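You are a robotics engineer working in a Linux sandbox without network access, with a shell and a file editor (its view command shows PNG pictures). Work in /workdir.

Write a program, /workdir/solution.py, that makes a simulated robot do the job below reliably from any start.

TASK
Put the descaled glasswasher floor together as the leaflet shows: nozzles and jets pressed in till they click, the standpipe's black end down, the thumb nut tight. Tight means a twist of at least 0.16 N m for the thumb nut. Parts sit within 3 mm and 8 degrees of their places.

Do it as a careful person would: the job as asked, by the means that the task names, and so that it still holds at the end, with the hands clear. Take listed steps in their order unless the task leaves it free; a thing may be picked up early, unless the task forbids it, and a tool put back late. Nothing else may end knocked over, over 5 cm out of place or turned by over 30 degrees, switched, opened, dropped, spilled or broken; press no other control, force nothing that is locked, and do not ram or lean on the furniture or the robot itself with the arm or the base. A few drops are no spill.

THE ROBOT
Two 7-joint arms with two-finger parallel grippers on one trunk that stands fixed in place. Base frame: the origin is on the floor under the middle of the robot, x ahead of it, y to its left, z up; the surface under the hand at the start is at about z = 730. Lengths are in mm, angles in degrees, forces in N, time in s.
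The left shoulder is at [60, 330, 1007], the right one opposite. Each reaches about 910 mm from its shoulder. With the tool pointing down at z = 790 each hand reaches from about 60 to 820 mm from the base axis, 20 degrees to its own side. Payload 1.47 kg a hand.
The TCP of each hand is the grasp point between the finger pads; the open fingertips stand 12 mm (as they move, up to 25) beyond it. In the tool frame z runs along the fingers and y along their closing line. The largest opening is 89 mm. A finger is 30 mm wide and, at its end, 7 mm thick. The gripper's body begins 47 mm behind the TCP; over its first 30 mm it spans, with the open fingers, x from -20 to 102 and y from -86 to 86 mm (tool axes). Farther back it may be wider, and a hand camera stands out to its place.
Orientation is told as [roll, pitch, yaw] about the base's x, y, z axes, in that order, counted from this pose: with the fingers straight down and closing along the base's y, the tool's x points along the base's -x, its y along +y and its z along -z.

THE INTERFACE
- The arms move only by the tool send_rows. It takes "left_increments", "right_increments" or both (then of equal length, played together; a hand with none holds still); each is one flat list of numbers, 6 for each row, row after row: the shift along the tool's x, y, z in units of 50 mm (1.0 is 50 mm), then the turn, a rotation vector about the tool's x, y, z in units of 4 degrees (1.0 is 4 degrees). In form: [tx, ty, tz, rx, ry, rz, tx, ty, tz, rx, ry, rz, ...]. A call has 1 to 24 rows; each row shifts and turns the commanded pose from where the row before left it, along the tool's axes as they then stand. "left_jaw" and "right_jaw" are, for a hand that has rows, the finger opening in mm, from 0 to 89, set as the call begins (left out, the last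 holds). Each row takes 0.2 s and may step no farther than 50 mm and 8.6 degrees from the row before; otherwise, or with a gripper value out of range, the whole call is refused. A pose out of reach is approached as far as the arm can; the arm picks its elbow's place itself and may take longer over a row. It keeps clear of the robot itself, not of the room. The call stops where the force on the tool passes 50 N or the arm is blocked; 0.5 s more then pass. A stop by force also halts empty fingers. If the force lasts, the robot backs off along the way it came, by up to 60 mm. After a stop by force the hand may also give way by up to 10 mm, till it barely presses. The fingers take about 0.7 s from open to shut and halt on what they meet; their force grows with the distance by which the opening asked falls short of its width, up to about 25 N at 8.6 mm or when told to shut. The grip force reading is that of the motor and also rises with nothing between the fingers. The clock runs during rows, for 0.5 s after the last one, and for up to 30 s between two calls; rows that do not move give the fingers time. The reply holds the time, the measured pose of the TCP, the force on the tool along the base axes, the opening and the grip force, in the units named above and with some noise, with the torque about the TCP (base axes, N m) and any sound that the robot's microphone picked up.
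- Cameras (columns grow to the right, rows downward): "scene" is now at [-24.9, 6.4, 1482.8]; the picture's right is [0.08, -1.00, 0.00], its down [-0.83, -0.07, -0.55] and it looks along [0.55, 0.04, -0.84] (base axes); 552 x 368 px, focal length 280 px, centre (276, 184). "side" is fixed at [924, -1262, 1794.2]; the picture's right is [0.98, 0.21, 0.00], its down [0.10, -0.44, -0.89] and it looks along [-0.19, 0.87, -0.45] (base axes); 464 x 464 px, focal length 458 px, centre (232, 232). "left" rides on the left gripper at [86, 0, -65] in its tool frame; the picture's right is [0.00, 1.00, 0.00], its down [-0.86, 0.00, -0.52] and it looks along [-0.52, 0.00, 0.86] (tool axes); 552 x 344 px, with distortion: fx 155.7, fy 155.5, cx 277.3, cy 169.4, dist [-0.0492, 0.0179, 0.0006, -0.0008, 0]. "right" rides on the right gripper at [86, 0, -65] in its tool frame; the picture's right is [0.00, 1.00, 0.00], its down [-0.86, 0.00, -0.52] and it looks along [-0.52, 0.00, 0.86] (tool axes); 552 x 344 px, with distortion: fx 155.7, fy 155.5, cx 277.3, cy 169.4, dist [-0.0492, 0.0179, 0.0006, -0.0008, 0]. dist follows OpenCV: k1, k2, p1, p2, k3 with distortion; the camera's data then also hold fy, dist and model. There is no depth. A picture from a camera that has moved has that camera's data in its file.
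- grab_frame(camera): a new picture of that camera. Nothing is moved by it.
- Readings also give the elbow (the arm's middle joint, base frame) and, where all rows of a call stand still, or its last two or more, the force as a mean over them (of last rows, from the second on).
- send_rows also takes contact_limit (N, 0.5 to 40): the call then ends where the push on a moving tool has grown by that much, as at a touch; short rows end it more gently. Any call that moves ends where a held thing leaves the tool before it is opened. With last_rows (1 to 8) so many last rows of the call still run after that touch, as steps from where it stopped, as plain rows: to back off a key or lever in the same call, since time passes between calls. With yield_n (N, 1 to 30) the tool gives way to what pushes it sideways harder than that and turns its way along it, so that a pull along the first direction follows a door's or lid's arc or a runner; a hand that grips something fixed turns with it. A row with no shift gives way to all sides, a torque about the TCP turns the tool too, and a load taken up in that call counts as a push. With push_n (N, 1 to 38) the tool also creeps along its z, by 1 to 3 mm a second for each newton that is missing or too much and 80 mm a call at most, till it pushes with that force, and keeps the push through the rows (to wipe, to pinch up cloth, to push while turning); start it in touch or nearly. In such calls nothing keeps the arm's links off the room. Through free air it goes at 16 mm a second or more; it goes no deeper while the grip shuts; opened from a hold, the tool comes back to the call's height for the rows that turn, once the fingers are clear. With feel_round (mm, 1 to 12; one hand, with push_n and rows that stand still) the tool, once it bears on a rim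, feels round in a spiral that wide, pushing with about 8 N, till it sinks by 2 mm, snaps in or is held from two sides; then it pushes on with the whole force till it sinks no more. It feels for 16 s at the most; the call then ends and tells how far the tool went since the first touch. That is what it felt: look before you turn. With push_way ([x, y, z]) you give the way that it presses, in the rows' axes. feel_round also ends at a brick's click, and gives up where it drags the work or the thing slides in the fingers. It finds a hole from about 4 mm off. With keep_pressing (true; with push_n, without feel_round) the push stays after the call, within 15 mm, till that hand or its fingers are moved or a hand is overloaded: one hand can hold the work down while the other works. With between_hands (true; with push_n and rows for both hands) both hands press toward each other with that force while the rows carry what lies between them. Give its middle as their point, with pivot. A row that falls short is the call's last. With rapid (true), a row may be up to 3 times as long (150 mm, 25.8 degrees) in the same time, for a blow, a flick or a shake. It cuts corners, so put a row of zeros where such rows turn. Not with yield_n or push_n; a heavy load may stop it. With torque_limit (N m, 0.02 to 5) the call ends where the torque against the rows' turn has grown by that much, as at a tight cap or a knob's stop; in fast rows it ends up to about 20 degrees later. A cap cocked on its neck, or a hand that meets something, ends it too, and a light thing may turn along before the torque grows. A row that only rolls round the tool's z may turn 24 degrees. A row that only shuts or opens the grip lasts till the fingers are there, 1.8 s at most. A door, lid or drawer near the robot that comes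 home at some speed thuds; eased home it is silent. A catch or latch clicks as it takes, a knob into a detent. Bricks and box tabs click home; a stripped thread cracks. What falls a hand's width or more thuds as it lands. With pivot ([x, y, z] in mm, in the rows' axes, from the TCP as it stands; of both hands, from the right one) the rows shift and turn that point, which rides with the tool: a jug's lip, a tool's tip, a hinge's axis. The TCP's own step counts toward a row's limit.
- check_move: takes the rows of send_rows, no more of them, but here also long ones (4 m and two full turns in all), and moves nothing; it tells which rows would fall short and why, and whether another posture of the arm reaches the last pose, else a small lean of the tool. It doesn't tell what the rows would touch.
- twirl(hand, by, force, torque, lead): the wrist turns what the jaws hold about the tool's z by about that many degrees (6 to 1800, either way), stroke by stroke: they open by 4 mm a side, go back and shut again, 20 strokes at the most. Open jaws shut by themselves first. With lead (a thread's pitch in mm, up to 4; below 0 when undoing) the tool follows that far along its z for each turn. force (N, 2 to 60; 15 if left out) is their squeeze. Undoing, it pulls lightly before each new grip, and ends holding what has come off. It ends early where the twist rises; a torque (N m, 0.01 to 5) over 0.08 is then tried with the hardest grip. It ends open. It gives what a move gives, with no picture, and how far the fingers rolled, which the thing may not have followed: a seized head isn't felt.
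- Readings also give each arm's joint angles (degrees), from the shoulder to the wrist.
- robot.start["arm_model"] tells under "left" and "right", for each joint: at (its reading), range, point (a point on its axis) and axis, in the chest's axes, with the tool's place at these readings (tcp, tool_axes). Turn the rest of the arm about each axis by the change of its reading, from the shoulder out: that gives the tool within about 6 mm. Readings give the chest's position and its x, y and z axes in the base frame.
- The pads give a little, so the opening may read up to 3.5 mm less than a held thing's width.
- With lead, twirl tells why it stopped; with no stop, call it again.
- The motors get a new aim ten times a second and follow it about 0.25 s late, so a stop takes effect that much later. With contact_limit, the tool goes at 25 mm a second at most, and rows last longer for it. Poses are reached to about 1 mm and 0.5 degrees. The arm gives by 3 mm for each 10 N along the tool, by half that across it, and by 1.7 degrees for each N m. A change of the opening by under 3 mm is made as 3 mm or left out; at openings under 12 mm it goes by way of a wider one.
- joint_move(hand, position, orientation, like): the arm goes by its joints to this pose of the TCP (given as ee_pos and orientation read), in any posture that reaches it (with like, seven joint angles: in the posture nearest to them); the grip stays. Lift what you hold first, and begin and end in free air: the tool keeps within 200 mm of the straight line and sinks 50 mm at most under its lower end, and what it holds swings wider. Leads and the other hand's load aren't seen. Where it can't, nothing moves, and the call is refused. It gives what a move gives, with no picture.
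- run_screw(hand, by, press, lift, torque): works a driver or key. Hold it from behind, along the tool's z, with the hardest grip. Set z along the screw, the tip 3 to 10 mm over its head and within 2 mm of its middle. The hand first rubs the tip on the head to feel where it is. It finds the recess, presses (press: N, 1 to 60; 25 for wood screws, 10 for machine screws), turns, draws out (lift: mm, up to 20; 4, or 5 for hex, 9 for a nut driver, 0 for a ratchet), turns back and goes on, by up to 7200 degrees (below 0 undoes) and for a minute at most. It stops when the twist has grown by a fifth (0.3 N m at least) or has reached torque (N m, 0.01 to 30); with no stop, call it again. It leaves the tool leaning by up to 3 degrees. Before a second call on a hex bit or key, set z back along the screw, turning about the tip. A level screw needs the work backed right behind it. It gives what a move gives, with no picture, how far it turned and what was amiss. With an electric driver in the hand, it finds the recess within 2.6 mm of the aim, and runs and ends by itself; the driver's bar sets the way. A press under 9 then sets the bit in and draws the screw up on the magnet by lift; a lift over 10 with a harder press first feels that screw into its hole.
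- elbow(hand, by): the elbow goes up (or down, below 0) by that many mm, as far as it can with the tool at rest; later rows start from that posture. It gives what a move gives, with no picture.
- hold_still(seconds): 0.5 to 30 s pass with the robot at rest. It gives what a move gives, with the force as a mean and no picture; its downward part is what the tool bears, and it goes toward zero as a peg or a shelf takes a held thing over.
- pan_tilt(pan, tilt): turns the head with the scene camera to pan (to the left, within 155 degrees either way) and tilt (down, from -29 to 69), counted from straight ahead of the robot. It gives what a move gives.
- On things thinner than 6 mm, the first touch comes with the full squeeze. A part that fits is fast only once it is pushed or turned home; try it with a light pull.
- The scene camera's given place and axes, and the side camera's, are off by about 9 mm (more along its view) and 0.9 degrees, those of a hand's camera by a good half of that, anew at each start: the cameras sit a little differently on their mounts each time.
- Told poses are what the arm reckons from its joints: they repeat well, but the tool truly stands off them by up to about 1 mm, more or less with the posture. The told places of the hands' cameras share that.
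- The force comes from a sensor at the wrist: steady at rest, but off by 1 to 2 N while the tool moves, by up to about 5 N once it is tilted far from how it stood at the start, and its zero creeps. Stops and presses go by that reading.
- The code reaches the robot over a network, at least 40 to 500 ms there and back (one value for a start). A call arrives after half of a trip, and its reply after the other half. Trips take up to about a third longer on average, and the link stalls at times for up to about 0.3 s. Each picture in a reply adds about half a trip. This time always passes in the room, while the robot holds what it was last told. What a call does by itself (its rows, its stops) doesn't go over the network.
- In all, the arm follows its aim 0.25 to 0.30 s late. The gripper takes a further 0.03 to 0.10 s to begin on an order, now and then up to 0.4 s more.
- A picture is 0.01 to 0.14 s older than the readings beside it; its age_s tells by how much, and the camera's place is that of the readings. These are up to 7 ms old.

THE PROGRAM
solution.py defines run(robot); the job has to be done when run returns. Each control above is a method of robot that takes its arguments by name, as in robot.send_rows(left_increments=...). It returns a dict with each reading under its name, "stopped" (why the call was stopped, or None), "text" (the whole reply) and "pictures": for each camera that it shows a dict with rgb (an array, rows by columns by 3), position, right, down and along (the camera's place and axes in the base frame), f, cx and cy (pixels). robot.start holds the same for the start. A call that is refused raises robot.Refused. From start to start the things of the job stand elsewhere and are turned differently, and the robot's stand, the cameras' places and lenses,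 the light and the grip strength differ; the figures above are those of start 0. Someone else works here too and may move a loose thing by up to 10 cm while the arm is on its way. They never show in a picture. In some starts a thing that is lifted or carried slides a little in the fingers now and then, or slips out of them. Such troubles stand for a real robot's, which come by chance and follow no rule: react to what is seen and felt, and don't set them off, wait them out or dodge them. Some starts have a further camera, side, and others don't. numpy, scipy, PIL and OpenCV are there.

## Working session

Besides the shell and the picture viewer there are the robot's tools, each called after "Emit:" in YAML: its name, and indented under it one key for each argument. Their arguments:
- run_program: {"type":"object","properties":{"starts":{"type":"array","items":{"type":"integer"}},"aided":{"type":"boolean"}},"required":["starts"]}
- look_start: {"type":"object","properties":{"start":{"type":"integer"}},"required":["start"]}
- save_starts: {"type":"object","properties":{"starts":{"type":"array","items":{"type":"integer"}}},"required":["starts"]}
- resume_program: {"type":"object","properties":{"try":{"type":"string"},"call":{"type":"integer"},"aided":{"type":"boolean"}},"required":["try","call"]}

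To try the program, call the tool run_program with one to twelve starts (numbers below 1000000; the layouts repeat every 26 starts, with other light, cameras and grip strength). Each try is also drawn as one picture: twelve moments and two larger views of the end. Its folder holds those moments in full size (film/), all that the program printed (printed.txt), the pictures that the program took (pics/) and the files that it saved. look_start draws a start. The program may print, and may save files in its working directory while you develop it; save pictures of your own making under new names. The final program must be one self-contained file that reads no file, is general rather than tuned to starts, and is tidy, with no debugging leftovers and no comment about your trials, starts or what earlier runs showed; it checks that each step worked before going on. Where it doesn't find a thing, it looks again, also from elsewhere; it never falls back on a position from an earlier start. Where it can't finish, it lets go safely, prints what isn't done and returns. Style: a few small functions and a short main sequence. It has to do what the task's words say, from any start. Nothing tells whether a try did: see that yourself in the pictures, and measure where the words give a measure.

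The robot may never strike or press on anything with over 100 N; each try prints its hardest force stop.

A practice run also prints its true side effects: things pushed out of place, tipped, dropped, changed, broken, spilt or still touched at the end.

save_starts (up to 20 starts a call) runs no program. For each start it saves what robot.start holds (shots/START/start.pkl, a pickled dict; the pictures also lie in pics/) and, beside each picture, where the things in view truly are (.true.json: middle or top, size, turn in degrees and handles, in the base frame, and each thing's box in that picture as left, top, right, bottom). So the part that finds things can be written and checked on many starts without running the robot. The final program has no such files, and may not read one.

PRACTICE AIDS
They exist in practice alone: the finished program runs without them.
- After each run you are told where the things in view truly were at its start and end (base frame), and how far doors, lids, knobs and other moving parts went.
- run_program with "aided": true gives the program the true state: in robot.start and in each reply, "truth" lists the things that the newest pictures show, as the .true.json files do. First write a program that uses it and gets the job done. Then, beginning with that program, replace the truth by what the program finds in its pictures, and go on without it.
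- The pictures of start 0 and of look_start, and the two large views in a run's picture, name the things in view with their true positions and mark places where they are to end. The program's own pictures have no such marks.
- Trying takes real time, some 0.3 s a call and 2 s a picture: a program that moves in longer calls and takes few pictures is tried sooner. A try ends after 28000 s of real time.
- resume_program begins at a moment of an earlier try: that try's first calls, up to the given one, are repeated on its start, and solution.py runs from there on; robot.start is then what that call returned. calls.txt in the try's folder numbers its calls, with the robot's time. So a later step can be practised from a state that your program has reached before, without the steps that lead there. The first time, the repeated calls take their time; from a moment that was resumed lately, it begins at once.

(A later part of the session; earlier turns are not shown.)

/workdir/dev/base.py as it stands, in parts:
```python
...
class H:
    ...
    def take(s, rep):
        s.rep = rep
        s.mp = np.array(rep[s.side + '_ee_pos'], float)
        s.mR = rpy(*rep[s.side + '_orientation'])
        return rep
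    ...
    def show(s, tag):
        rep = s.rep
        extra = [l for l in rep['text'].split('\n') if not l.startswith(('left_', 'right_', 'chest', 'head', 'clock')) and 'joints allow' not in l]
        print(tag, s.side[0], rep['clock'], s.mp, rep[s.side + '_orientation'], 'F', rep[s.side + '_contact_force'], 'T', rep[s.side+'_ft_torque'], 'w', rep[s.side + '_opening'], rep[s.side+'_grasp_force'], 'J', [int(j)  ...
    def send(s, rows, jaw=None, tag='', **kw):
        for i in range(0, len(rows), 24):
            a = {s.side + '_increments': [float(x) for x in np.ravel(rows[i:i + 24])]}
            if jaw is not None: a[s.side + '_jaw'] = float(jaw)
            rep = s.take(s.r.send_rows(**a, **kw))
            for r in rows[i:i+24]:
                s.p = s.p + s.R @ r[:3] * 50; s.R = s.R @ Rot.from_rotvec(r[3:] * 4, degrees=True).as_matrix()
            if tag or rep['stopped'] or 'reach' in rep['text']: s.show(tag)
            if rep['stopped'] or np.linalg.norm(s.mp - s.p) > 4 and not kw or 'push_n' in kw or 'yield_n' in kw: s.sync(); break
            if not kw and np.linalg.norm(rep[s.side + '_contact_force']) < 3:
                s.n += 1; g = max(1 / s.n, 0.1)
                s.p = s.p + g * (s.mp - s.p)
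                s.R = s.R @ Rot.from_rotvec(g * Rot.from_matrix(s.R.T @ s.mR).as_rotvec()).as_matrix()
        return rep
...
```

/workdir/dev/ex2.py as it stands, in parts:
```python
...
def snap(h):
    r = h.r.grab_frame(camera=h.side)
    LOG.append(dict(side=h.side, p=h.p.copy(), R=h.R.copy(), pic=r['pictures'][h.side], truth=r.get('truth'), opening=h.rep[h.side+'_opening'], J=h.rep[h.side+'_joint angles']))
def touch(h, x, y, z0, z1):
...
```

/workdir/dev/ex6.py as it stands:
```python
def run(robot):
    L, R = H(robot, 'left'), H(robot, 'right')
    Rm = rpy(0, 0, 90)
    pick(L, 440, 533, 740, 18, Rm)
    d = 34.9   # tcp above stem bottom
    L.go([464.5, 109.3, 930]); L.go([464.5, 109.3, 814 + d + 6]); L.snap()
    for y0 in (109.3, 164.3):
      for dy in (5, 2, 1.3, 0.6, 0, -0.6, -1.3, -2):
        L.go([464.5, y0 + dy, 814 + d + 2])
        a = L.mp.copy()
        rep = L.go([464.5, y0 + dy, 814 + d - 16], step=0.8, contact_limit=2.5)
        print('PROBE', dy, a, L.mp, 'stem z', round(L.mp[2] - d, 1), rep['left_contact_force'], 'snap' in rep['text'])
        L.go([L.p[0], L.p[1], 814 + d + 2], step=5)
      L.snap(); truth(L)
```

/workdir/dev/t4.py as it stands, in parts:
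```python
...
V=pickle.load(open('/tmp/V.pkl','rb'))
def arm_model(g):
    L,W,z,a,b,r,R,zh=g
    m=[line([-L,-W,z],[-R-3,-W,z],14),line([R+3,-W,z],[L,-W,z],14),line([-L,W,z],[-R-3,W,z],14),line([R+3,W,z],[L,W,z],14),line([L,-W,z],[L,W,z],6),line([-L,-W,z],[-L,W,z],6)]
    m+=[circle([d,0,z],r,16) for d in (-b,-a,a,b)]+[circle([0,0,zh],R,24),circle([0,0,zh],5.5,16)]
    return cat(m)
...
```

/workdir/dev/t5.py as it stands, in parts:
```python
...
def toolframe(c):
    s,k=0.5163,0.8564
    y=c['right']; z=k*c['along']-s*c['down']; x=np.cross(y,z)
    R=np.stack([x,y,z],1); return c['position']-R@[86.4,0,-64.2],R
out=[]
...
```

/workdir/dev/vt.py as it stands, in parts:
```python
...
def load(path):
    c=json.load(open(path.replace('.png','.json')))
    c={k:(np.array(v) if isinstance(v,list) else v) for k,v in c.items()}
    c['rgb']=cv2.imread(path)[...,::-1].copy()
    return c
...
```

View /tmp/a.png

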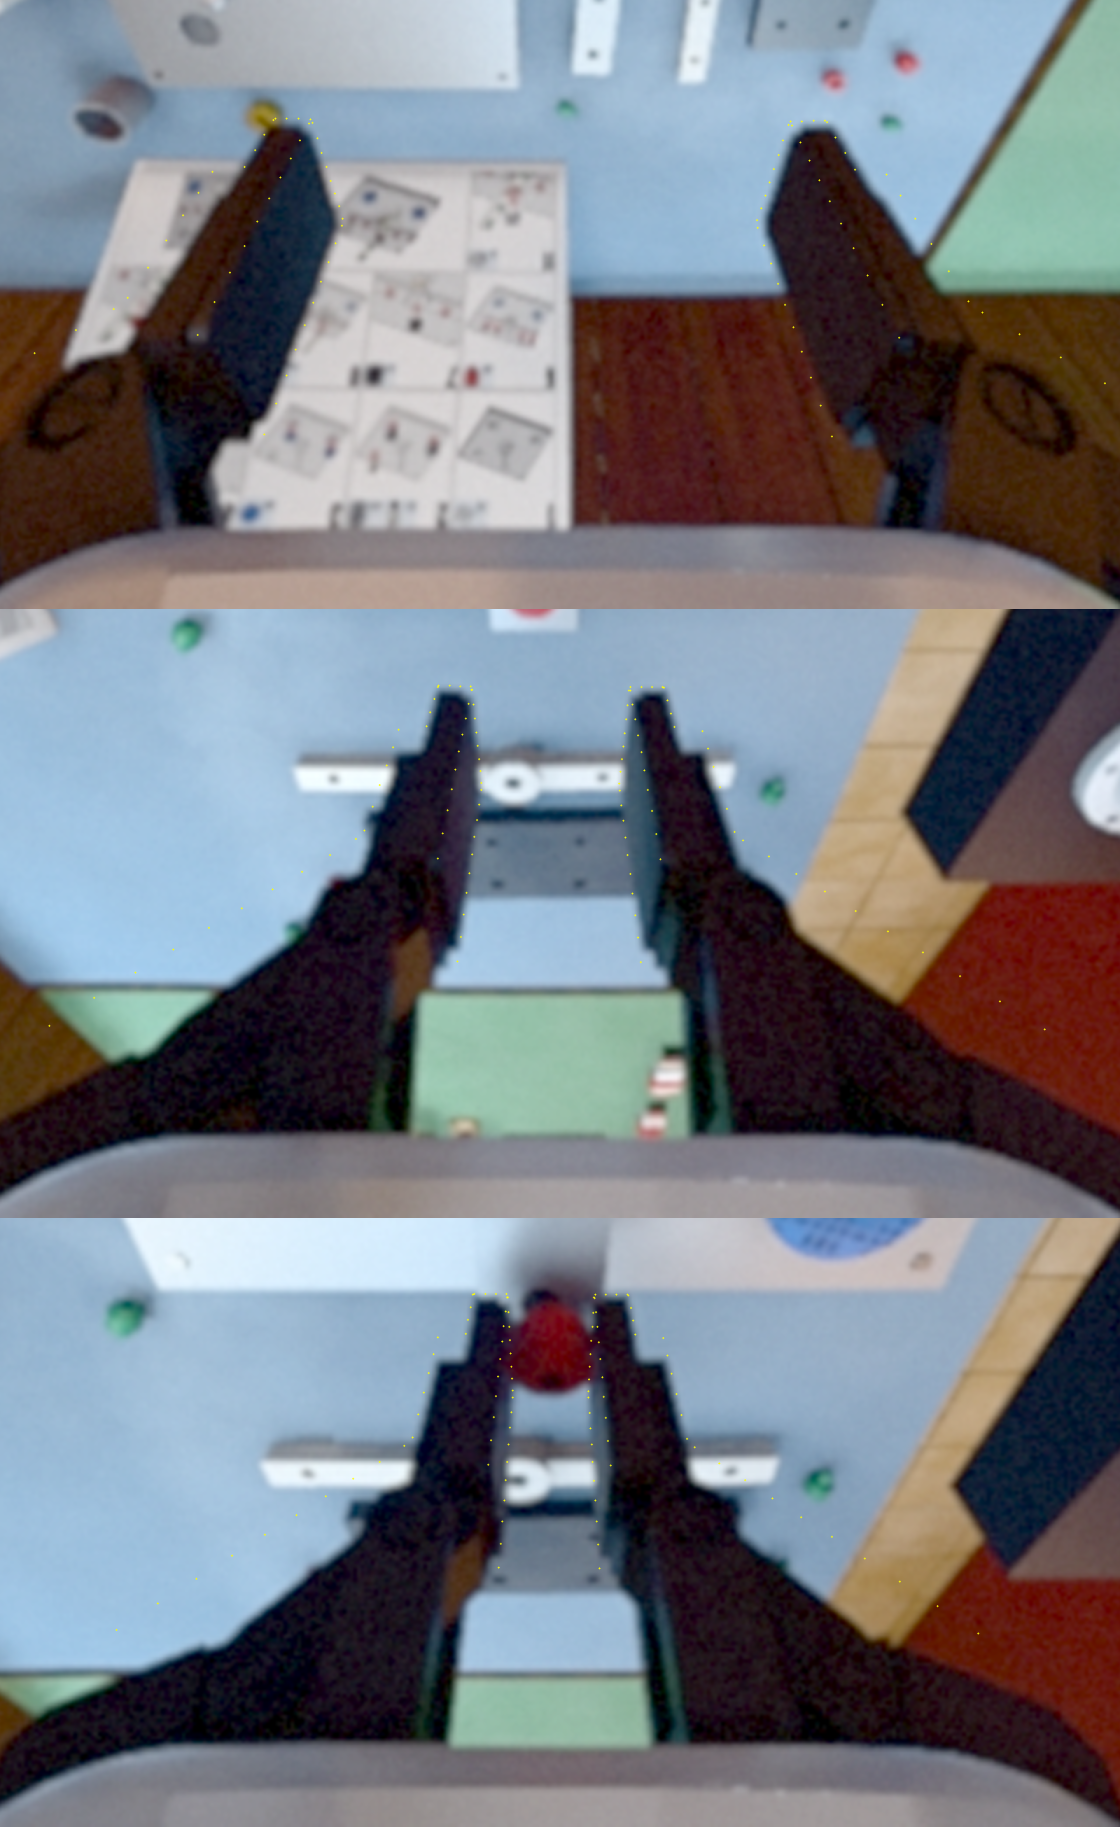

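```bash
mkdir -p /workdir/dev/src; cd /workdir/dev/src; cat > a_core.py <<'EOF'
import cv2
import numpy as np
from scipy.optimize import least_squares
from scipy.spatial.transform import Rotation

TABLE, PLATE, SPINDLE = 730.0, 765.0, 868.0
UP = np.array([0.0, 0.0, 1.0])
norm = np.linalg.norm


class Trouble(Exception):
    """A step that did not work."""


# ---------------------------------------------------------------- geometry

def wrap(angle):
    return (angle + 180) % 360 - 180


def way(heading):
    return np.array([np.cos(np.radians(heading)), np.sin(np.radians(heading)), 0.0])


def heading_of(v):
    return np.degrees(np.arctan2(v[1], v[0]))


def turned(vector):
    return Rotation.from_rotvec(vector, degrees=True).as_matrix()


def tool_axes(heading, lean=0.0):
    """Tool pointing down with its camera toward the heading, then leaning its tip that way."""
    return turned(heading * UP) @ np.diag([1.0, -1.0, -1.0]) @ turned([0, lean, 0])


def tool_angles(axes):
    heading = heading_of(axes[:, 1]) + 90
    return heading, np.degrees(np.arctan2(axes[:, 2] @ way(heading), -axes[2, 2]))


def fingertip(opening):
    """How far the fingertips stand beyond the TCP."""
    return np.sqrt(55 ** 2 - (opening / 2 - 9) ** 2) - 30.15


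def circle(centre, radius, n=24, u=(1, 0, 0), v=(0, 1, 0)):
    """A curve is an array of rows [point, tangent]."""
    a = np.arange(n)[:, None] * 2 * np.pi / n
    out, along = np.cos(a) * u + np.sin(a) * v, np.cos(a) * v - np.sin(a) * u
    return np.stack([centre + radius * out, along], 1)


def segment(a, b, n):
    a, b = np.array(a, float), np.array(b, float)
    t = (np.arange(n)[:, None] + 0.5) / n
    return np.stack([a + t * (b - a), 0 * t + (b - a) / norm(b - a)], 1)


def rectangle(x, y, z, step=10):
    corners = np.array([[-x, -y, z], [x, -y, z], [x, y, z], [-x, y, z], [-x, -y, z]])
    return np.vstack([segment(a, b, int(norm(b - a) / step) + 1) for a, b in zip(corners, corners[1:])])


def placed(curve, origin, heading):
    curve = curve @ turned(heading * UP).T
    curve[:, 0] += origin
    return curve


# ---------------------------------------------------------------- pictures

class View:
    """A picture of a hand's camera, with the gripper masked out."""

    def __init__(self, picture, hand, opening):
        self.hand = hand
        self.rgb = cv2.GaussianBlur(picture['rgb'].astype(np.float32), (0, 0), 0.6)
        self.focal = np.array([picture['f'], picture.get('fy', picture['f'])])
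        self.middle = np.array([picture['cx'], picture['cy']])
        self.dist = picture.get('dist', np.zeros(5))
        self.told = np.array(picture['position'], float)
        self.told_axes = np.column_stack([picture[k] for k in ('right', 'down', 'along')])
        self.axes = self.told_axes @ hand.mount_axes.T
        self.tcp = self.told - self.axes @ hand.mount
        self.free = np.ones(self.rgb.shape[:2], np.float32)
        self.free[-45:] = 0
        for side in (1, -1):
            for low, high, thick in ((0, 19, 7), (19, 40, 12), (40, 70, 45)):
                self.hide(self.tcp + np.array([[x, side * (opening / 2 + y), fingertip(opening) - z]
                                               for x in (-15, 15) for y in (0, thick) for z in (low, high)]) @ self.axes.T)

    def hide(self, points, margin=2):
        hull = cv2.convexHull(np.round(self.pixel(points)).astype(np.int32))
        cv2.fillConvexPoly(self.free, hull, 0)
        cv2.polylines(self.free, [hull], True, 0, 2 * margin)

    def camera(self):
        """The camera's place and axes, corrected for the way it sits on its mount."""
        return self.told + self.told_axes @ self.hand.eye[:3], self.told_axes @ turned(self.hand.eye[3:])

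    def pixel(self, points):
        place, axes = self.camera()
        d = (points - place) @ axes
        depth = np.maximum(d[..., 2], 0.35 * norm(d, axis=-1))
        x, y = d[..., 0] / depth, d[..., 1] / depth
        k1, k2, p1, p2, k3 = self.dist
        r2 = x * x + y * y
        gain = 1 + r2 * (k1 + r2 * (k2 + r2 * k3)) + 2 * (p1 * y + p2 * x)
        return np.stack([x * gain + p2 * r2, y * gain + p1 * r2], -1) * self.focal + self.middle

    def read(self, image, pixels):
        pixels = pixels.astype(np.float32)
        values = cv2.remap(image, pixels.reshape(-1, pixels.shape[-2], 2), None, cv2.INTER_LINEAR)
        return values.reshape(pixels.shape[:-1] + image.shape[2:])

    def normals(self, curve):
        pixels = self.pixel(curve[:, 0])
        along = self.pixel(curve[:, 0] + 0.1 * curve[:, 1]) - pixels
        along /= norm(along, axis=1, keepdims=True) + 1e-9
        return pixels, along[:, ::-1] * [1, -1]

    def edges(self, curve, reach):
        """For each point of a curve: the nearest strong edge across it, its normal and its weight."""
        pixels, normals = self.normals(curve)
        steps = np.arange(-reach - 0.75, reach + 0.8, 0.25)
        across = pixels[:, None] + steps[:, None] * normals[:, None]
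        aside = normals[:, None, ::-1] * [0.7, -0.7]
        colours = sum(self.read(self.rgb, across + k * aside) for k in (-1, 0, 1)) / 3
        slope, steps = norm(colours[:, 4:] - colours[:, :-4], axis=2), steps[2:-2]
        a, b, c = slope[:, :-2], slope[:, 1:-1], slope[:, 2:]
        peaks = b * ((b >= a) & (b > c)) * np.exp(-0.5 * (steps[1:-1] / reach) ** 2)
        best = np.arange(len(curve)), peaks.argmax(1)
        shift = steps[1:-1][best[1]] + 0.125 * np.clip((a - c)[best] / np.minimum((a - 2 * b + c)[best], -1e-6), -1, 1)
        seen = self.read(self.free, across).min(1) > 0.99
        return pixels + shift[:, None] * normals, normals, np.where(seen, np.clip((peaks[best] - 2) / 12, 0, 1), np.nan)


def fit(views, model, start, slack, reaches=(3, 2, 1.5)):
    """Fits model(values) -> curve per view to the edges seen. Gives the values and the share of the curve found."""
    start = np.array(start, float)
    values = start
    for reach in reaches:
        shapes = [model(view, values) for view in views]
        found = [view.edges(shape(values), reach) for view, shape in zip(views, shapes)]
        weights = np.concatenate([weight for _, _, weight in found])

        def misses(x):
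            return np.concatenate([np.sum((view.pixel(shape(x)[:, 0]) - pixels) * normals, 1)
                                   for view, shape, (pixels, normals, _) in zip(views, shapes, found)])

        step = least_squares(lambda d: np.r_[np.nan_to_num(weights) * misses(values + d), 0.3 * (values + d - start) / slack],
                             0 * values, loss='cauchy', f_scale=0.2 * reach, max_nfev=12).x
        values = values + step
    seen = ~np.isnan(weights)
    return values, np.sum((weights * (abs(misses(values)) < 0.7))[seen]) / max(seen.sum(), 0.3 * len(seen))


# ---------------------------------------------------------------- the hands

class Hand:
    """One arm. It keeps track of the commanded pose, on which all rows build."""

    def __init__(self, robot, side):
        self.robot, self.side = robot, side
        self.shoulder = np.array(robot.start['arm_model'][side]['point'][0]) + robot.start['chest position']
        self.eye = np.zeros(6)
        self.take(robot.start)
        self.settle()
        picture = robot.start['pictures'][side]
        self.mount = self.seen_axes.T @ (picture['position'] - self.seen)
        self.mount_axes = self.seen_axes.T @ np.column_stack([picture[k] for k in ('right', 'down', 'along')])

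    def take(self, reply):
        self.reply = reply
        self.seen = np.array(reply[self.side + '_ee_pos'], float)
        angles = Rotation.from_euler('xyz', reply[self.side + '_orientation'], degrees=True)
        self.seen_axes = angles.as_matrix() @ np.diag([-1.0, 1.0, -1.0])
        self.force = np.array(reply[self.side + '_contact_force'], float)
        self.opening = reply[self.side + '_opening']

    def settle(self):
        self.at, self.axes, self.count = self.seen, self.seen_axes, 1

    def look(self):
        return View(self.robot.grab_frame(camera=self.side)['pictures'][self.side], self, self.opening)

    def follow(self, poses, jaw=None, **options):
        """Plays a list of (place, axes) as rows. Gives False if the arm was stopped on the way."""
        if jaw is not None:
            options[self.side + '_jaw'] = float(np.clip(jaw, 0, 89))
        for first in range(0, len(poses), 24):
            rows, before = [], self.at
            for at, axes in poses[first:first + 24]:
                rows += [*self.axes.T @ (at - self.at) / 50, *Rotation.from_matrix(self.axes.T @ axes).as_rotvec(degrees=True) / 4]
                self.at, self.axes = np.array(at, float), axes
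            self.take(self.robot.send_rows(**{self.side + '_increments': [float(x) for x in rows]}, **options))
            trace(self, options)
            if self.reply['stopped'] or 'push_n' in options or 'out of reach' in self.reply['text']:
                self.settle()
                return False
            if norm(self.force) < 3:
                self.count = min(self.count + 1, 8)
                self.at = self.at + (self.seen - self.at) / self.count
                self.axes = self.axes @ turned(Rotation.from_matrix(self.axes.T @ self.seen_axes).as_rotvec(degrees=True) / self.count)
        return True

    def path(self, at, axes, step=45):
        """A straight way, turning so that the camera never passes between the hand and the shoulder."""
        ends = []
        for place, (heading, lean) in ((self.at, tool_angles(self.axes)), (at, tool_angles(axes))):
            azimuth = heading_of(place - self.shoulder)
            ends.append(np.r_[place, azimuth + wrap(heading - azimuth), lean])
        change = ends[1] - ends[0]
        n = int(max(norm(change[:3]) / step, norm(change[3:]) / 7)) + 1
        return [(q[:3], tool_axes(*q[3:])) for q in np.linspace(*ends, n + 1)[1:]]

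    def go(self, at, axes=None, step=45, **options):
        return self.follow(self.path(np.array(at, float), self.axes if axes is None else axes, step), **options)

    def jaw(self, opening):
        self.follow([(self.at, self.axes)] * 2, jaw=opening)
EOF
cat > z_debug.py <<'EOF'


# ---------------------------------------------------------------- debugging
np.set_printoptions(precision=2, suppress=True, linewidth=200)
def trace(h, options=None):
    rep = h.reply
    extra = [l[:150] for l in rep['text'].split('\n') if not l.startswith(('left_', 'right_', 'chest', 'head', 'clock')) and 'joints allow' not in l]
    hd, ln = tool_angles(h.seen_axes)
    print('  .', h.side[0], rep['clock'], h.seen, 'h%.1f l%.1f' % (wrap(hd), ln), 'F', h.force, 'w', h.opening, 'J', [int(j) for j in rep[h.side + '_joint angles']], 'ez', int(rep[h.side + '_elbow'][2]), {k[-9:]: v for k, v in (options or {}).items()} or '', extra or '')
def truth(h, only=''):
    for t in h.robot.grab_frame(camera=h.side).get('truth', []):
        if any(o in t['name'] for o in only.split(',')): print('    T', t['name'], t['centre'], t['yaw'], t['tilt'])
EOF
cd ..; cat > off.py <<'EOF'
import sys, json, glob, pickle, types, numpy as np, cv2
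def module(files):
    m = types.ModuleType('sol'); exec(compile(''.join(open('/workdir/dev/src/' + f).read() for f in files), 'sol', 'exec'), m.__dict__); return m
def loadpic(path):
    c = json.load(open(path.replace('.png', '.json')))
    c = {k: (np.array(v) if isinstance(v, list) else v) for k, v in c.items()}
    c['rgb'] = cv2.imread(path)[..., ::-1].copy(); return c
class FakeRobot:
    def __init__(s, start=0): s.start = pickle.load(open(f'/workdir/shots/{start % 26}/start.pkl', 'rb'))
def draw(view, curves, s=4, box=None, pad=14):
    im = cv2.resize(np.clip(view.rgb * (0.6 + 0.4 * view.free[..., None]), 0, 255).astype(np.uint8), None, fx=s, fy=s, interpolation=cv2.INTER_CUBIC)
    uv = view.pixel(np.vstack(curves)[:, 0])
    for u, v in (uv + 0.5) * s - 0.5:
        if abs(u) < 5000 and abs(v) < 5000: cv2.circle(im, (int(round(u)), int(round(v))), 1, (255, 255, 0), -1)
    if box == 'auto': box = np.r_[np.maximum(uv.min(0) - pad, 0), uv.max(0) + pad].astype(int)
    if box is not None: im = im[box[1] * s:box[3] * s, box[0] * s:box[2] * s]
    return im
def sheet(ims, out='/tmp/a.png', cols=4, size=None):
    if size: ims = [cv2.resize(i, None, fx=size / max(i.shape[:2]), fy=size / max(i.shape[:2]), interpolation=cv2.INTER_AREA) if i.size else np.zeros((4,4,3),np.uint8) for i in ims]
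    h = max(i.shape[0] for i in ims); w = max(i.shape[1] for i in ims)
    ims = [cv2.copyMakeBorder(i, 0, h - i.shape[0], 0, w - i.shape[1], 0) for i in ims]
    while len(ims) % cols: ims.append(np.zeros_like(ims[0]))
    cv2.imwrite(out, np.vstack([np.hstack(ims[i:i + cols]) for i in range(0, len(ims), cols)])[..., ::-1])
EOF
python - <<'EOF'
from off import *
S=module(['a_core.py','z_debug.py'])
for s in range(0,26,5):
  for side in ('left','right'):
    h=S.Hand(FakeRobot(s),side); print(h.mount, h.mount_axes.round(4).ravel(), h.shoulder, S.tool_angles(h.axes))
print([S.fingertip(w) for w in (89,18,0)])
EOF
```

```text
[ 87.     0.15 -64.5 ] [-0.   -0.86 -0.52  1.   -0.    0.   -0.   -0.52  0.86] [  59.9  330.1 1007.1] (np.float64(179.9), np.float64(0.0))
[ 86.41   0.   -64.25] [ 0.   -0.86 -0.52  1.    0.    0.    0.   -0.52  0.86] [  59.9 -329.9 1007.1] (np.float64(180.0), np.float64(0.1))
[ 85.5   -0.26 -64.8 ] [ 0.   -0.86 -0.52  1.    0.    0.   -0.   -0.52  0.86] [  60.   329.9 1007. ] (np.float64(180.10000000000002), np.float64(2.130488635959065e-17))
[ 86.49  -0.15 -63.95] [ 0.   -0.86 -0.52  1.    0.    0.   -0.   -0.52  0.86] [  60.  -330.1 1007. ] (np.float64(179.9), np.float64(-0.10000000000000002))
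[ 85.9  -0.4 -64.5] [-0.   -0.86 -0.52  1.   -0.   -0.    0.   -0.52  0.86] [  60.   330.  1007.2] (np.float64(180.0), np.float64(0.0))
[ 86.2    0.21 -63.9 ] [-0.   -0.86 -0.52  1.   -0.   -0.    0.   -0.52  0.86] [  60.  -330.  1007.2] (np.float64(179.8), np.float64(-9.509930406984169e-18))
[ 86.    -0.85 -64.8 ] [ 0.   -0.86 -0.52  1.    0.    0.   -0.   -0.52  0.86] [  59.9  330.  1007.1] (np.float64(179.9), np.float64(0.0))
[ 86.59  -0.   -63.95] [ 0.   -0.86 -0.52  1.    0.    0.   -0.   -0.52  0.86] [  59.9 -330.  1007.1] (np.float64(179.8), np.float64(-0.1))
[ 85.51   0.16 -64.75] [ 0.   -0.86 -0.52  1.    0.    0.    0.   -0.52  0.86] [  59.8  330.  1007. ] (np.float64(180.0998254669862), np.float64(0.1000003046169558))
[ 86.39   0.15 -63.65] [ 0.   -0.86 -0.52  1.    0.   -0.    0.   -0.52  0.86] [  59.8 -330.  1007. ] (np.float64(179.9), np.float64(-0.10000000000000002))
[ 86.7    0.78 -64.3 ] [ 0.   -0.86 -0.52  1.    0.   -0.    0.   -0.52  0.86] [  60.  330. 1007.] (np.float64(180.10000000000002), np.float64(-4.258753714561238e-17))
[ 84.9   -0.05 -61.4 ] [ 0.   -0.86 -0.52  1.    0.    0.    0.   -0.52  0.86] [  60. -330. 1007.] (np.float64(179.9), np.float64(0.0))
[np.float64(11.858927622589938), np.float64(24.85), np.float64(24.108639865002147)]
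```

```bash
cd /workdir/dev/src; python - <<'EOF'
s=open('a_core.py').read()
s=s.replace("""        self.take(robot.start)
        self.settle()
        picture = robot.start['pictures'][side]
""","""        self.take(robot.hold_still(seconds=1))
        self.settle()
        picture = robot.grab_frame(camera=side)['pictures'][side]
""").replace("""        self.shoulder = np.array(robot.start['arm_model'][side]['point'][0]) + robot.start['chest position']
""","""        self.shoulder = np.array([60, 330 if side == 'left' else -330, 1007.0])
""")
open('a_core.py','w').write(s)
s=open('../off.py').read()
s=s.replace("""start.pkl', 'rb'))
""","""start.pkl', 'rb'))
    def hold_still(s, **k): return s.start
    def grab_frame(s, **k): return s.start
def fakehand(S, side, eye=None):
    h = S.Hand(FakeRobot(), side); h.mount = np.array([86.4, 0, -64.2]); h.mount_axes = np.array([[0, -.8564, -.5163], [1, 0, 0], [0, -.5163, .8564]])
    if eye is not None: h.eye = np.array(eye, float)
    return h
""")
open('../off.py','w').write(s)
EOF
cat > b_exp.py <<'EOF'


NOZZLE = [(0, 4), (8, 4), (8, 9), (17, 9), (20, 4.5)]
JET = [(0, 3), (9, 3), (9, 7), (20, 7)]
WASH = dict(half=15, bar=14, hub=22, height=18, holes=(60, 115), bore=4.45, z=800)
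RINSE = dict(half=10, bar=13, hub=17, height=17, holes=(55, 112), bore=3.6, z=832)


def silhouette(profile, origin, axis, eye):
    """The outline of a turned part as seen from a point."""
    z, r = np.array(profile, float).T
    u = np.cross(axis, eye - origin)
    u /= norm(u)
    v = np.cross(axis, u)
    curves = [circle(origin + h * axis, radius, int(10 + 1.5 * radius), u, v) for h, radius in profile]
    distance = -(eye - origin) @ v
    for (a, ra), (b, rb) in zip(profile, profile[1:]):
        if b - a > 3 and ra == rb and distance > ra:
            for side in (1, -1):
                out = ra * (side * np.sqrt(1 - (ra / distance) ** 2) * u - ra / distance * v)
                curves.append(segment(origin + a * axis + out, origin + b * axis + out, int((b - a) / 3)))
    curve = np.vstack(curves)
    rays = eye - curve[:, 0]
    rays /= norm(rays, axis=1, keepdims=True)
    probes = curve[:, None, 0] + np.array([-30, -15, -8, -4, -2, -0.7, 0.7, 2, 4, 8, 15, 30])[:, None] * rays[:, None] - origin
    along = probes @ axis
    inside = norm(probes - along[..., None] * axis, axis=2) < np.interp(along, z, r, 0, 0) - 0.1
    return curve[~inside.any(1)]


def arm_curves(arm, eye):
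    """An arm's edges in its own frame, as far as they show from a point."""
    low = rectangle(135, arm['half'], 0)
    low = low[np.sum((eye - low[:, 0]) * np.cross(low[:, 1], UP), 1) > 20]
    bar = np.vstack([rectangle(135, arm['half'], arm['bar']), low])
    holes = [circle([s * x, 0, arm['bar']], arm['bore'], 14) for x in arm['holes'] for s in (1, -1)]
    return np.vstack([bar[abs(bar[:, 0, 0]) > arm['hub'] + 4], circle([0, 0, arm['height']], arm['hub'], 30), *holes])


def fit_arm(view, arm, x, y, heading, z, slack=(1, 1, 5), reaches=(4, 2, 1.5)):
    def model(view, v):
        curve = arm_curves(arm, turned(-v[2] * UP) @ (view.told - [v[0], v[1], z]))
        return lambda v: placed(curve, [v[0], v[1], z], v[2])
    return fit([view], model, [x, y, heading], np.array(slack), reaches)


def fit_held(view, profile, origin, reaches=(3, 1.5, 1.5)):
    """origin in the tool frame; the part points up the tool."""
    def model(view, v):
        curve = silhouette(profile, view.tcp + view.axes @ (origin + [v[0], v[1], 0]), -view.axes[:, 2], view.camera()[0])
        return lambda w: curve + [view.axes @ [w[0] - v[0], w[1] - v[1], 0], [0, 0, 0]]
    return fit([view], model, [0, 0], np.array([5, 1]), reaches)
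EOF
cd ..; cat > t6.py <<'EOF'
from off import *
S=module(['a_core.py','b_exp.py','z_debug.py'])
h=fakehand(S,'left',np.load('/tmp/he_left.npy')[:6])
ims=[]
for n,d,ang in (('129',36.3,90),('152',35.3,90),('173',35.2,90)):
    v=S.View(loadpic(f'../runs/008_start0/pics/{n}_left.png'),h,18)
    o=np.array([0,0,d]); x,q=S.fit_held(v,S.NOZZLE,o)
    sil=S.silhouette(S.NOZZLE,v.tcp+v.axes@(o+[*x,0]),-v.axes[:,2],v.camera()[0])
    ims.append(draw(v,[sil],12,'auto'))
    v.hide(sil[:,0])
    a,qa=S.fit_arm(v,S.WASH,464.35,49.3,ang,800)
    print(n,v.tcp,x,q,a,qa)
    ims.append(draw(v,[S.placed(S.arm_curves(S.WASH,S.turned(-a[2]*S.UP)@(v.told-[a[0],a[1],800])),[a[0],a[1],800],a[2])],3,(200,0,360,280)))
sheet(ims,cols=6,size=560)
im=cv2.imread('/tmp/a.png'); cv2.imwrite('/tmp/a.png',cv2.resize(im,None,fx=.55,fy=.55,interpolation=cv2.INTER_AREA))
EOF
time python t6.py
```

```text
129 [463.48 109.69 854.47] [ 2.96 -1.73] 0.6198372493513244 [465.3   49.9   90.55] 0.6098033886293592
152 [464.43 165.38 852.85] [ 0.76 -0.08] 0.5061380068860334 [464.38  49.08  88.92] 0.5007125910815915
173 [465.85 -62.62 855.32] [-0.75  0.06] 0.5238095238095238 [464.59  50.39  90.39] 0.6715410608796469
real	0m0.783s
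user	0m0.764s
sys	0m0.322s
```

View /tmp/a.png

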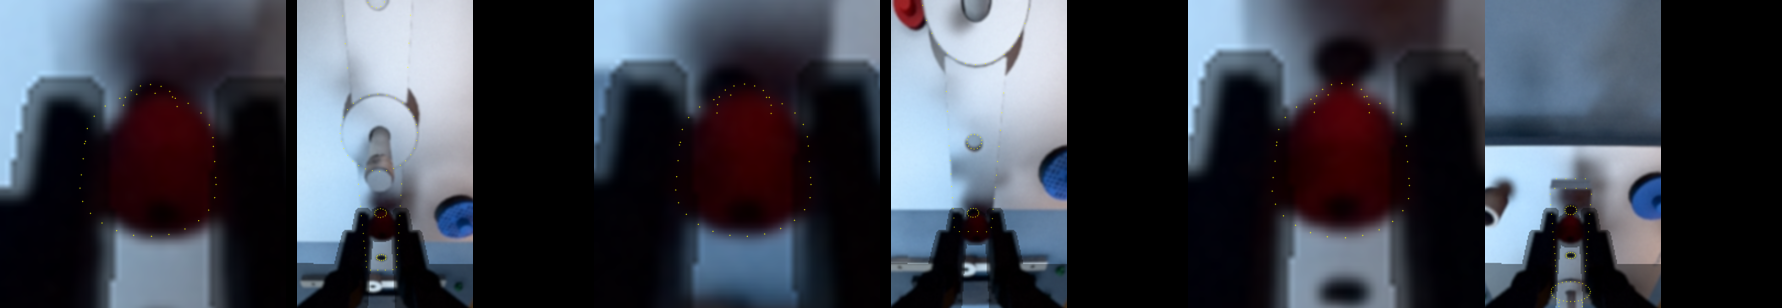

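```bash
cd /workdir/dev/src; python - <<'EOF'
s=open('a_core.py').read()
s=s.replace("def edges(self, curve, reach):","def edges(self, curve, reach, tint=None):")
s=s.replace("""        slope, steps = norm(colours[:, 4:] - colours[:, :-4], axis=2), steps[2:-2]
""","""        change, steps = colours[:, 4:] - colours[:, :-4], steps[2:-2]
        slope = norm(change, axis=2) if tint is None else abs(change @ tint)
""")
s=s.replace("reaches=(3, 2, 1.5)):","reaches=(3, 2, 1.5), tint=None):").replace("view.edges(shape(values), reach)","view.edges(shape(values), reach, tint)")
open('a_core.py','w').write(s)
s=open('b_exp.py').read()
s=s.replace("def fit_held(view, profile, origin, reaches=(3, 1.5, 1.5)):","RED, GREEN = np.array([2, -1, -1.]), np.array([-1, 2.5, -1.5])\ndef fit_held(view, profile, origin, tint, reaches=(3, 1.5, 1.5)):")
s=s.replace("    return fit([view], model, [0, 0], np.array([5, 1]), reaches)","    free, view.free = view.free, np.ones_like(view.free)\n    r = fit([view], model, [0, 0], np.array([5, 1]), reaches, tint)\n    view.free = free\n    return r")
open('b_exp.py','w').write(s)
EOF
cd ..; sed -i 's/S.fit_held(v,S.NOZZLE,o)/S.fit_held(v,S.NOZZLE,o,S.RED)/' t6.py; python t6.py
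cat > ex7.py <<'EOF'
def pick(h, x, y, ztip, w, R):
    p = np.array([x, y, ztip + fingertip(w)])
    h.go([x, y, 930], R, jaw=w + 20); h.go(p); h.jaw(0); d = h.seen[2] - TABLE; h.go([x, y, 930]); return d
def aim(L, arm, r, profile, tint, d, st):
    top = arm['z'] + arm['bar']
    v = L.look()
    o = np.array([0, 0, d]); off, q = fit_held(v, profile, o, tint); o[:2] = off
    v.hide(silhouette(profile, v.tcp + v.axes @ o, -v.axes[:, 2], v.told)[:, 0])
    a, qa = fit_arm(v, arm, 464.35, 49.3, st['ang'], arm['z']); st['ang'] = a[2]
    hole = np.array([a[0], a[1], top]) + r * way(a[2])
    print('AIM', off, round(q, 2), a, round(qa, 2), hole)
    return hole - v.axes @ o
def run(robot):
    L = Hand(robot, 'left'); L.eye = np.array([0.28, -1.22, 1.94, -0.38, -0.03, -0.27])
    Rm = tool_axes(0)
    d = pick(L, 439.4, 532.3, 740, 18, Rm)
    st = dict(ang=90)
    for r in (115, 60):
        p = np.array([464.35, 49.3 + r, 814 + d])
        L.go([p[0], p[1], 930])
        for off in ((0, 0), (0, 0), (0, 0), (0, 0), (0.7, 0), (0, -0.7), (-1.2, 0), (0, 1.2)):
            L.go(p + 15 * UP)
            p = aim(L, WASH, r, NOZZLE, RED, d, st)
            t = p + [off[0], off[1], 0]
            L.go(t + 1.5 * UP, step=5); a = L.seen - p
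            L.go(t - 16 * UP, step=0.8, contact_limit=2.5)
            print('PROBE', r, off, a, L.seen - p, L.force, 'snap' in L.reply['text'])
            L.go([L.at[0], L.at[1], p[2] + 2], step=2)
        L.go(p + 15 * UP); truth(L, 'arm')
        L.go([p[0], p[1], 930])
EOF
cat src/a_core.py src/b_exp.py src/z_debug.py ex7.py > ../solution.py
```

```text
129 [463.48 109.69 854.47] [ 2.12 -0.35] 0.6033974746226305 [465.3   49.9   90.55] 0.6098033886293592
152 [464.43 165.38 852.85] [ 0.6  -0.15] 0.4929223391553059 [464.38  49.08  88.92] 0.5007125910815915
173 [465.85 -62.62 855.32] [-0.45 -1.02] 0.5041075721732174 [464.63  50.36  90.37] 0.6518473750064508
```

Emit:
resume_program:
  try: "007_start0"
  call: 92
  aided: true

```text
start 0: the program ran to its end; ended at 322 s after 94 calls; force stops 0; side effects: gw nozzle0 is still touched; picture: runs/010_start0/film.png
truly, at the start (base frame, mm): glasswasher floor middle [465.0, 50.0, 799.0], turned -90.0 degrees; filter cup middle [341.0, -155.0, 750.0], turned -20.0 degrees; strainer lid middle [313.0, -319.0, 741.0], turned 163.0 degrees; filter cup middle [644.0, -157.0, 750.0], turned -60.0 degrees; strainer lid middle [592.0, -375.0, 741.0], turned 153.0 degrees; standpipe middle [507.0, -170.0, 759.0], turned 11.0 degrees; bearing bush middle [663.0, -34.0, 737.0], turned 78.0 degrees; wash arm middle [472.0, 266.0, 739.0], turned -3.0 degrees; spacer middle [399.0, -237.0, 737.0], turned 19.0 degrees; rinse arm middle [482.0, 343.0, 738.0], turned 1.0 degrees; thrust washer middle [622.0, -298.0, 734.0], turned -62.0 degrees; wash nozzle middle [440.0, 533.0, 740.0], turned 162.0 degrees; wash nozzle middle [619.0, 470.0, 740.0], turned 173.0 degrees; wash nozzle middle [310.0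, 503.0, 740.0], turned -26.0 degrees; wash nozzle middle [597.0, 524.0, 740.0], turned -41.0 degrees; rinse jet middle [314.0, 362.0, 737.0], turned -102.0 degrees
truly, at the end (base frame, mm): glasswasher floor middle [465.0, 50.0, 799.0], turned -90.0 degrees; filter cup middle [379.0, 150.0, 757.0], turned -19.0 degrees; strainer lid middle [379.0, 150.0, 781.0], turned 163.0 degrees; filter cup middle [380.0, -51.0, 757.0], turned -60.0 degrees; strainer lid middle [379.0, -51.0, 781.0], turned 155.0 degrees; standpipe middle [550.0, -40.0, 766.0], turned 12.0 degrees; bearing bush middle [465.0, 49.0, 792.0], turned 73.0 degrees; wash arm middle [465.0, 49.0, 809.0], turned -95.0 degrees; spacer middle [399.0, -237.0, 737.0], turned 19.0 degrees; rinse arm middle [482.0, 343.0, 738.0], turned 1.0 degrees; thrust washer middle [622.0, -298.0, 734.0], turned -62.0 degrees; wash nozzle middle [472.0, 109.0, 905.0], turned 163.0 degrees; wash nozzle middle [310.0, 503.0, 740.0], turned -26.0 degrees; rinse jet middle [314.0, 362.0, 737.0], turned -102.0 degrees; rinse jet middle [653.0, 241.0, 737.0], turned 62.0 degrees; rinse jet middle [318.0, 456.0, 737.0], turned -143.0 degrees
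, -3, 46, 30] ez 1290  
AIM [-2.93  0.4 ] 0.48 [464.51  49.46  85.45] 0.78 [469.27 109.27 814.  ]
  . l 301.7 [471.7 109.4 850.8] h-0.2 l0.0 F [ 0.7  0.5 -0.1] w 18.0 J [12, 9, 16, 126, -3, 44, 30] ez 1287  
  . l 304.4 [472.2 109.2 846.3] h-0.2 l0.0 F [0.6 0.6 0.6] w 18.0 J [12, 9, 16, 127, -3, 43, 30] ez 1287 {'act_limit': 2.5} ["stopped in row 9 (left hand): the force on the tool changed by as much as was asked; the commanded pose now lies on the row's line, as far along as th"]
PROBE 60 (0, -0.7) [-0.48 -0.19  1.4 ] [ 0.02 -0.39 -3.1 ] [0.6 0.6 0.6] False
  . l 305.8 [471.3 109.  851.3] h-0.2 l0.1 F [ 0.6  0.5 -0.3] w 18.0 J [12, 9, 16, 127, -3, 44, 30] ez 1288  
  . l 306.8 [472.2 110.  864.1] h-0.2 l0.0 F [0.5 0.6 0. ] w 18.0 J [11, 7, 16, 126, -3, 46, 30] ez 1291  
AIM [-2.11 -0.33] 0.44 [464.36  49.16  86.12] 0.73 [468.43 109.02 814.  ]
  . l 308.7 [469.  108.8 850.6] h-0.2 l0.0 F [ 0.6  0.5 -0.1] w 18.0 J [12, 8, 16, 127, -3, 44, 30] ez 1288  
  . l 310.6 [469.3 108.8 848.4] h-0.2 l0.1 F [0.8 1.2 0.8] w 18.0 J [12, 9, 16, 127, -3, 43, 30] ez 1288 {'act_limit': 2.5} ["stopped in row 5 (left hand): the force on the tool changed by as much as was asked; the commanded pose now lies on the row's line, as far along as th"]
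PROBE 60 (-1.2, 0) [-1.52  0.16  1.2 ] [-1.22  0.16 -1.  ] [0.8 1.2 0.8] False
  . l 311.8 [469.2 108.6 851.5] h-0.2 l0.1 F [ 0.6  0.5 -0.2] w 18.0 J [12, 8, 16, 127, -3, 44, 30] ez 1289  
  . l 312.9 [470.4 108.4 864.6] h-0.2 l0.0 F [ 0.7  0.5 -0.3] w 18.0 J [12, 7, 16, 126, -2, 46, 30] ez 1291  
AIM [-2.27 -0.24] 0.43 [464.5   49.17  85.5 ] 0.77 [469.21 108.98 814.  ]
  . l 314.7 [470.8 109.7 850.5] h-0.2 l0.0 F [ 0.7  0.4 -0.1] w 18.0 J [12, 9, 16, 127, -3, 44, 30] ez 1288  
  . l 317.3 [471.5 109.4 846.2] h-0.2 l0.0 F [0.7 0.6 0.4] w 18.0 J [12, 9, 16, 127, -3, 43, 30] ez 1288 {'act_limit': 2.5} ["stopped in row 9 (left hand): the force on the tool changed by as much as was asked; the commanded pose now lies on the row's line, as far along as th"]
PROBE 60 (0, 1.2) [-0.66  1.02  1.1 ] [ 0.04  0.72 -3.2 ] [0.7 0.6 0.4] False
  . l 318.8 [471.2 109.6 851.3] h-0.2 l0.0 F [ 0.6  0.5 -0.4] w 18.0 J [12, 8, 16, 127, -3, 44, 30] ez 1289  
  . l 319.8 [470.9 108.8 863.9] h-0.2 l0.0 F [ 0.7  0.4 -0.1] w 18.0 J [12, 7, 16, 126, -3, 46, 30] ez 1290  
    T wash arm [465.0, 49.0, 809.0] -95.0 0
    T rinse arm [482.0, 343.0, 738.0] 1.0 0
  . l 321.4 [471.3 108.7 930.2] h-0.2 l0.1 F [0.7 0.6 0. ] w 18.0 J [11, 1, 16, 121, 0, 57, 28] ez 1297
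```

```bash
cd /workdir; grep 'PROBE\|AIM\| T ' runs/010_start0/printed.txt | cut -c1-200
```

```text
AIM [-1.42 -0.29] 0.5 [465.    49.43  90.43] 0.78 [464.13 164.42 814.  ]
PROBE 115 (0, 0) [ 0.86 -0.67  2.1 ] [ 1.56 -0.77 -6.3 ] [0.4 0.5 0.7] False
AIM [-1.22 -0.28] 0.5 [464.59  49.25  90.15] 0.74 [464.28 164.25 814.  ]
PROBE 115 (0, 0) [-0.38  0.49  1.8 ] [-0.08 -0.01 -6.7 ] [0.3 0.4 0.8] False
AIM [-1.87 -0.24] 0.43 [464.52  49.15  86.92] 0.79 [470.7  163.99 814.  ]
PROBE 115 (0, 0) [ 0.85 -0.4   1.4 ] [ 1.25 -0.5  -6.8 ] [0.3 0.6 0.7] False
AIM [-1.63 -0.22] 0.54 [464.41  49.29  87.27] 0.8 [469.89 164.16 814.  ]
PROBE 115 (0, 0) [-0.4   0.13  1.6 ] [-0.2  -0.07 -7.1 ] [0.3 0.7 0.8] False
AIM [-1.74 -0.26] 0.47 [463.95  49.23  86.79] 0.21 [470.4  164.05 814.  ]
PROBE 115 (0.7, 0) [0.28 0.17 0.8 ] [ 0.58  0.37 -7.1 ] [0.5 0.6 0.6] False
AIM [-2.12 -0.34] 0.44 [464.82  48.87  86.22] 0.19 [472.4  163.62 814.  ]
PROBE 115 (0, -0.7) [ 0.58 -0.52  1.8 ] [ 0.58 -0.72 -7.1 ] [0.3 0.5 0.9] False
AIM [-1.72 -0.39] 0.45 [464.8   49.46  86.1 ] 0.23 [472.61 164.19 814.  ]
PROBE 115 (-1.2, 0) [-0.92  0.35  0.7 ] [-0.62  0.25 -7.  ] [0.4 0.6 0.6] False
AIM [-1.76 -0.31] 0.52 [464.78  48.97  85.87] 0.24 [473.05 163.67 814.  ]
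PROBE 115 (0, 1.2) [-0.6  1.1  1.2] [ 0.1  0.9 -7.3] [0.4 0.6 1. ] False
    T wash arm [465.0, 49.0, 809.0] -98.0 0
    T rinse arm [482.0, 343.0, 738.0] 1.0 0
AIM [-3.1   0.37] 0.61 [464.35  48.92  86.21] 0.21 [468.32 108.79 814.  ]
PROBE 60 (0, 0) [-0.2   0.31  1.8 ] [ 0.7   0.31 -3.2 ] [0.4 0.7 0.5] False
AIM [-2.53  0.37] 0.41 [464.36  49.16  85.73] 0.78 [468.82 108.99 814.  ]
PROBE 60 (0, 0) [0.17 0.49 1.5 ] [ 0.07  0.09 -3.2 ] [0.8 0.5 0.7] False
AIM [-2.33 -0.34] 0.41 [464.32  49.13  85.65] 0.8 [468.87 108.96 814.  ]
PROBE 60 (0, 0) [-0.38  0.53  1.3 ] [ 0.42  0.33 -3.1 ] [0.7 0.5 0.4] False
AIM [-2.51  0.27] 0.46 [464.23  49.26  85.46] 0.74 [468.98 109.07 814.  ]
PROBE 60 (0, 0) [-0.78  0.12  0.8 ] [-0.18  0.12 -3.  ] [0.7 0.5 0.5] False
AIM [-2.45 -0.14] 0.44 [464.27  49.41  85.55] 0.8 [468.92 109.23 814.  ]
PROBE 60 (0.7, 0) [ 1.25 -0.33  1.7 ] [ 1.45 -0.53 -3.2 ] [0.5 0.3 0.5] False
AIM [-2.93  0.4 ] 0.48 [464.51  49.46  85.45] 0.78 [469.27 109.27 814.  ]
PROBE 60 (0, -0.7) [-0.48 -0.19  1.4 ] [ 0.02 -0.39 -3.1 ] [0.6 0.6 0.6] False
AIM [-2.11 -0.33] 0.44 [464.36  49.16  86.12] 0.73 [468.43 109.02 814.  ]
PROBE 60 (-1.2, 0) [-1.52  0.16  1.2 ] [-1.22  0.16 -1.  ] [0.8 1.2 0.8] False
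AIM [-2.27 -0.24] 0.43 [464.5   49.17  85.5 ] 0.77 [469.21 108.98 814.  ]
PROBE 60 (0, 1.2) [-0.66  1.02  1.1 ] [ 0.04  0.72 -3.2 ] [0.7 0.6 0.4] False
    T wash arm [465.0, 49.0, 809.0] -95.0 0
    T rinse arm [482.0, 343.0, 738.0] 1.0 0
```

```bash
cd /workdir/dev; ls ../runs/010_start0/pics | grep png | tr '\n' ' '; cat > t7.py <<'EOF'
from off import *
S=module(['a_core.py','b_exp.py','z_debug.py'])
h=fakehand(S,'left',np.load('/tmp/he_left.npy')[:6])
ims=[]
fs=sorted(glob.glob('../runs/010_start0/pics/*left.png'))
for f in [fs[1],fs[4],fs[12],fs[16]]:
    c=loadpic(f); v=S.View(c,h,18)
    o=np.array([0,0,35.2]); x,q=S.fit_held(v,S.NOZZLE,o,S.RED)
    sil=S.silhouette(S.NOZZLE,v.tcp+v.axes@(o+[0,0,0]),-v.axes[:,2],v.camera()[0])
    v.free[:]=1; r=v.rgb.copy(); v.rgb=255*(c['rgb']/255.)**0.6
    ims.append(draw(v,[sil],10,(255,165,301,230)))
    v.rgb=np.repeat(np.clip(r@S.RED*1.5+50,0,255)[...,None],3,2)
    ims.append(draw(v,[sil],10,(255,165,301,230)))
    print(f,v.tcp,x,q)
sheet(ims,cols=4)
EOF
python t7.py
```

```text
119_left.png 121_left.png 129_left.png 135_left.png 141_left.png 146_left.png 152_left.png 157_left.png 163_left.png 169_left.png 174_left.png 179_left.png 184_left.png 190_left.png 195_left.png 200_left.png 206_left.png 211_left.png 217_left.png 222_left.png ../runs/010_start0/pics/121_left.png [463.83  95.6  924.71] [-2.77 -0.04] 0.14216270284258758
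../runs/010_start0/pics/141_left.png [465.12 164.54 864.92] [-1.02 -0.33] 0.4569302416039507
../runs/010_start0/pics/184_left.png [470.72 109.35 865.41] [-1.4   0.03] 0.4683148686071063
../runs/010_start0/pics/206_left.png [471.14 109.99 865.19] [-1.47 -0.1 ] 0.5419626647981213
```

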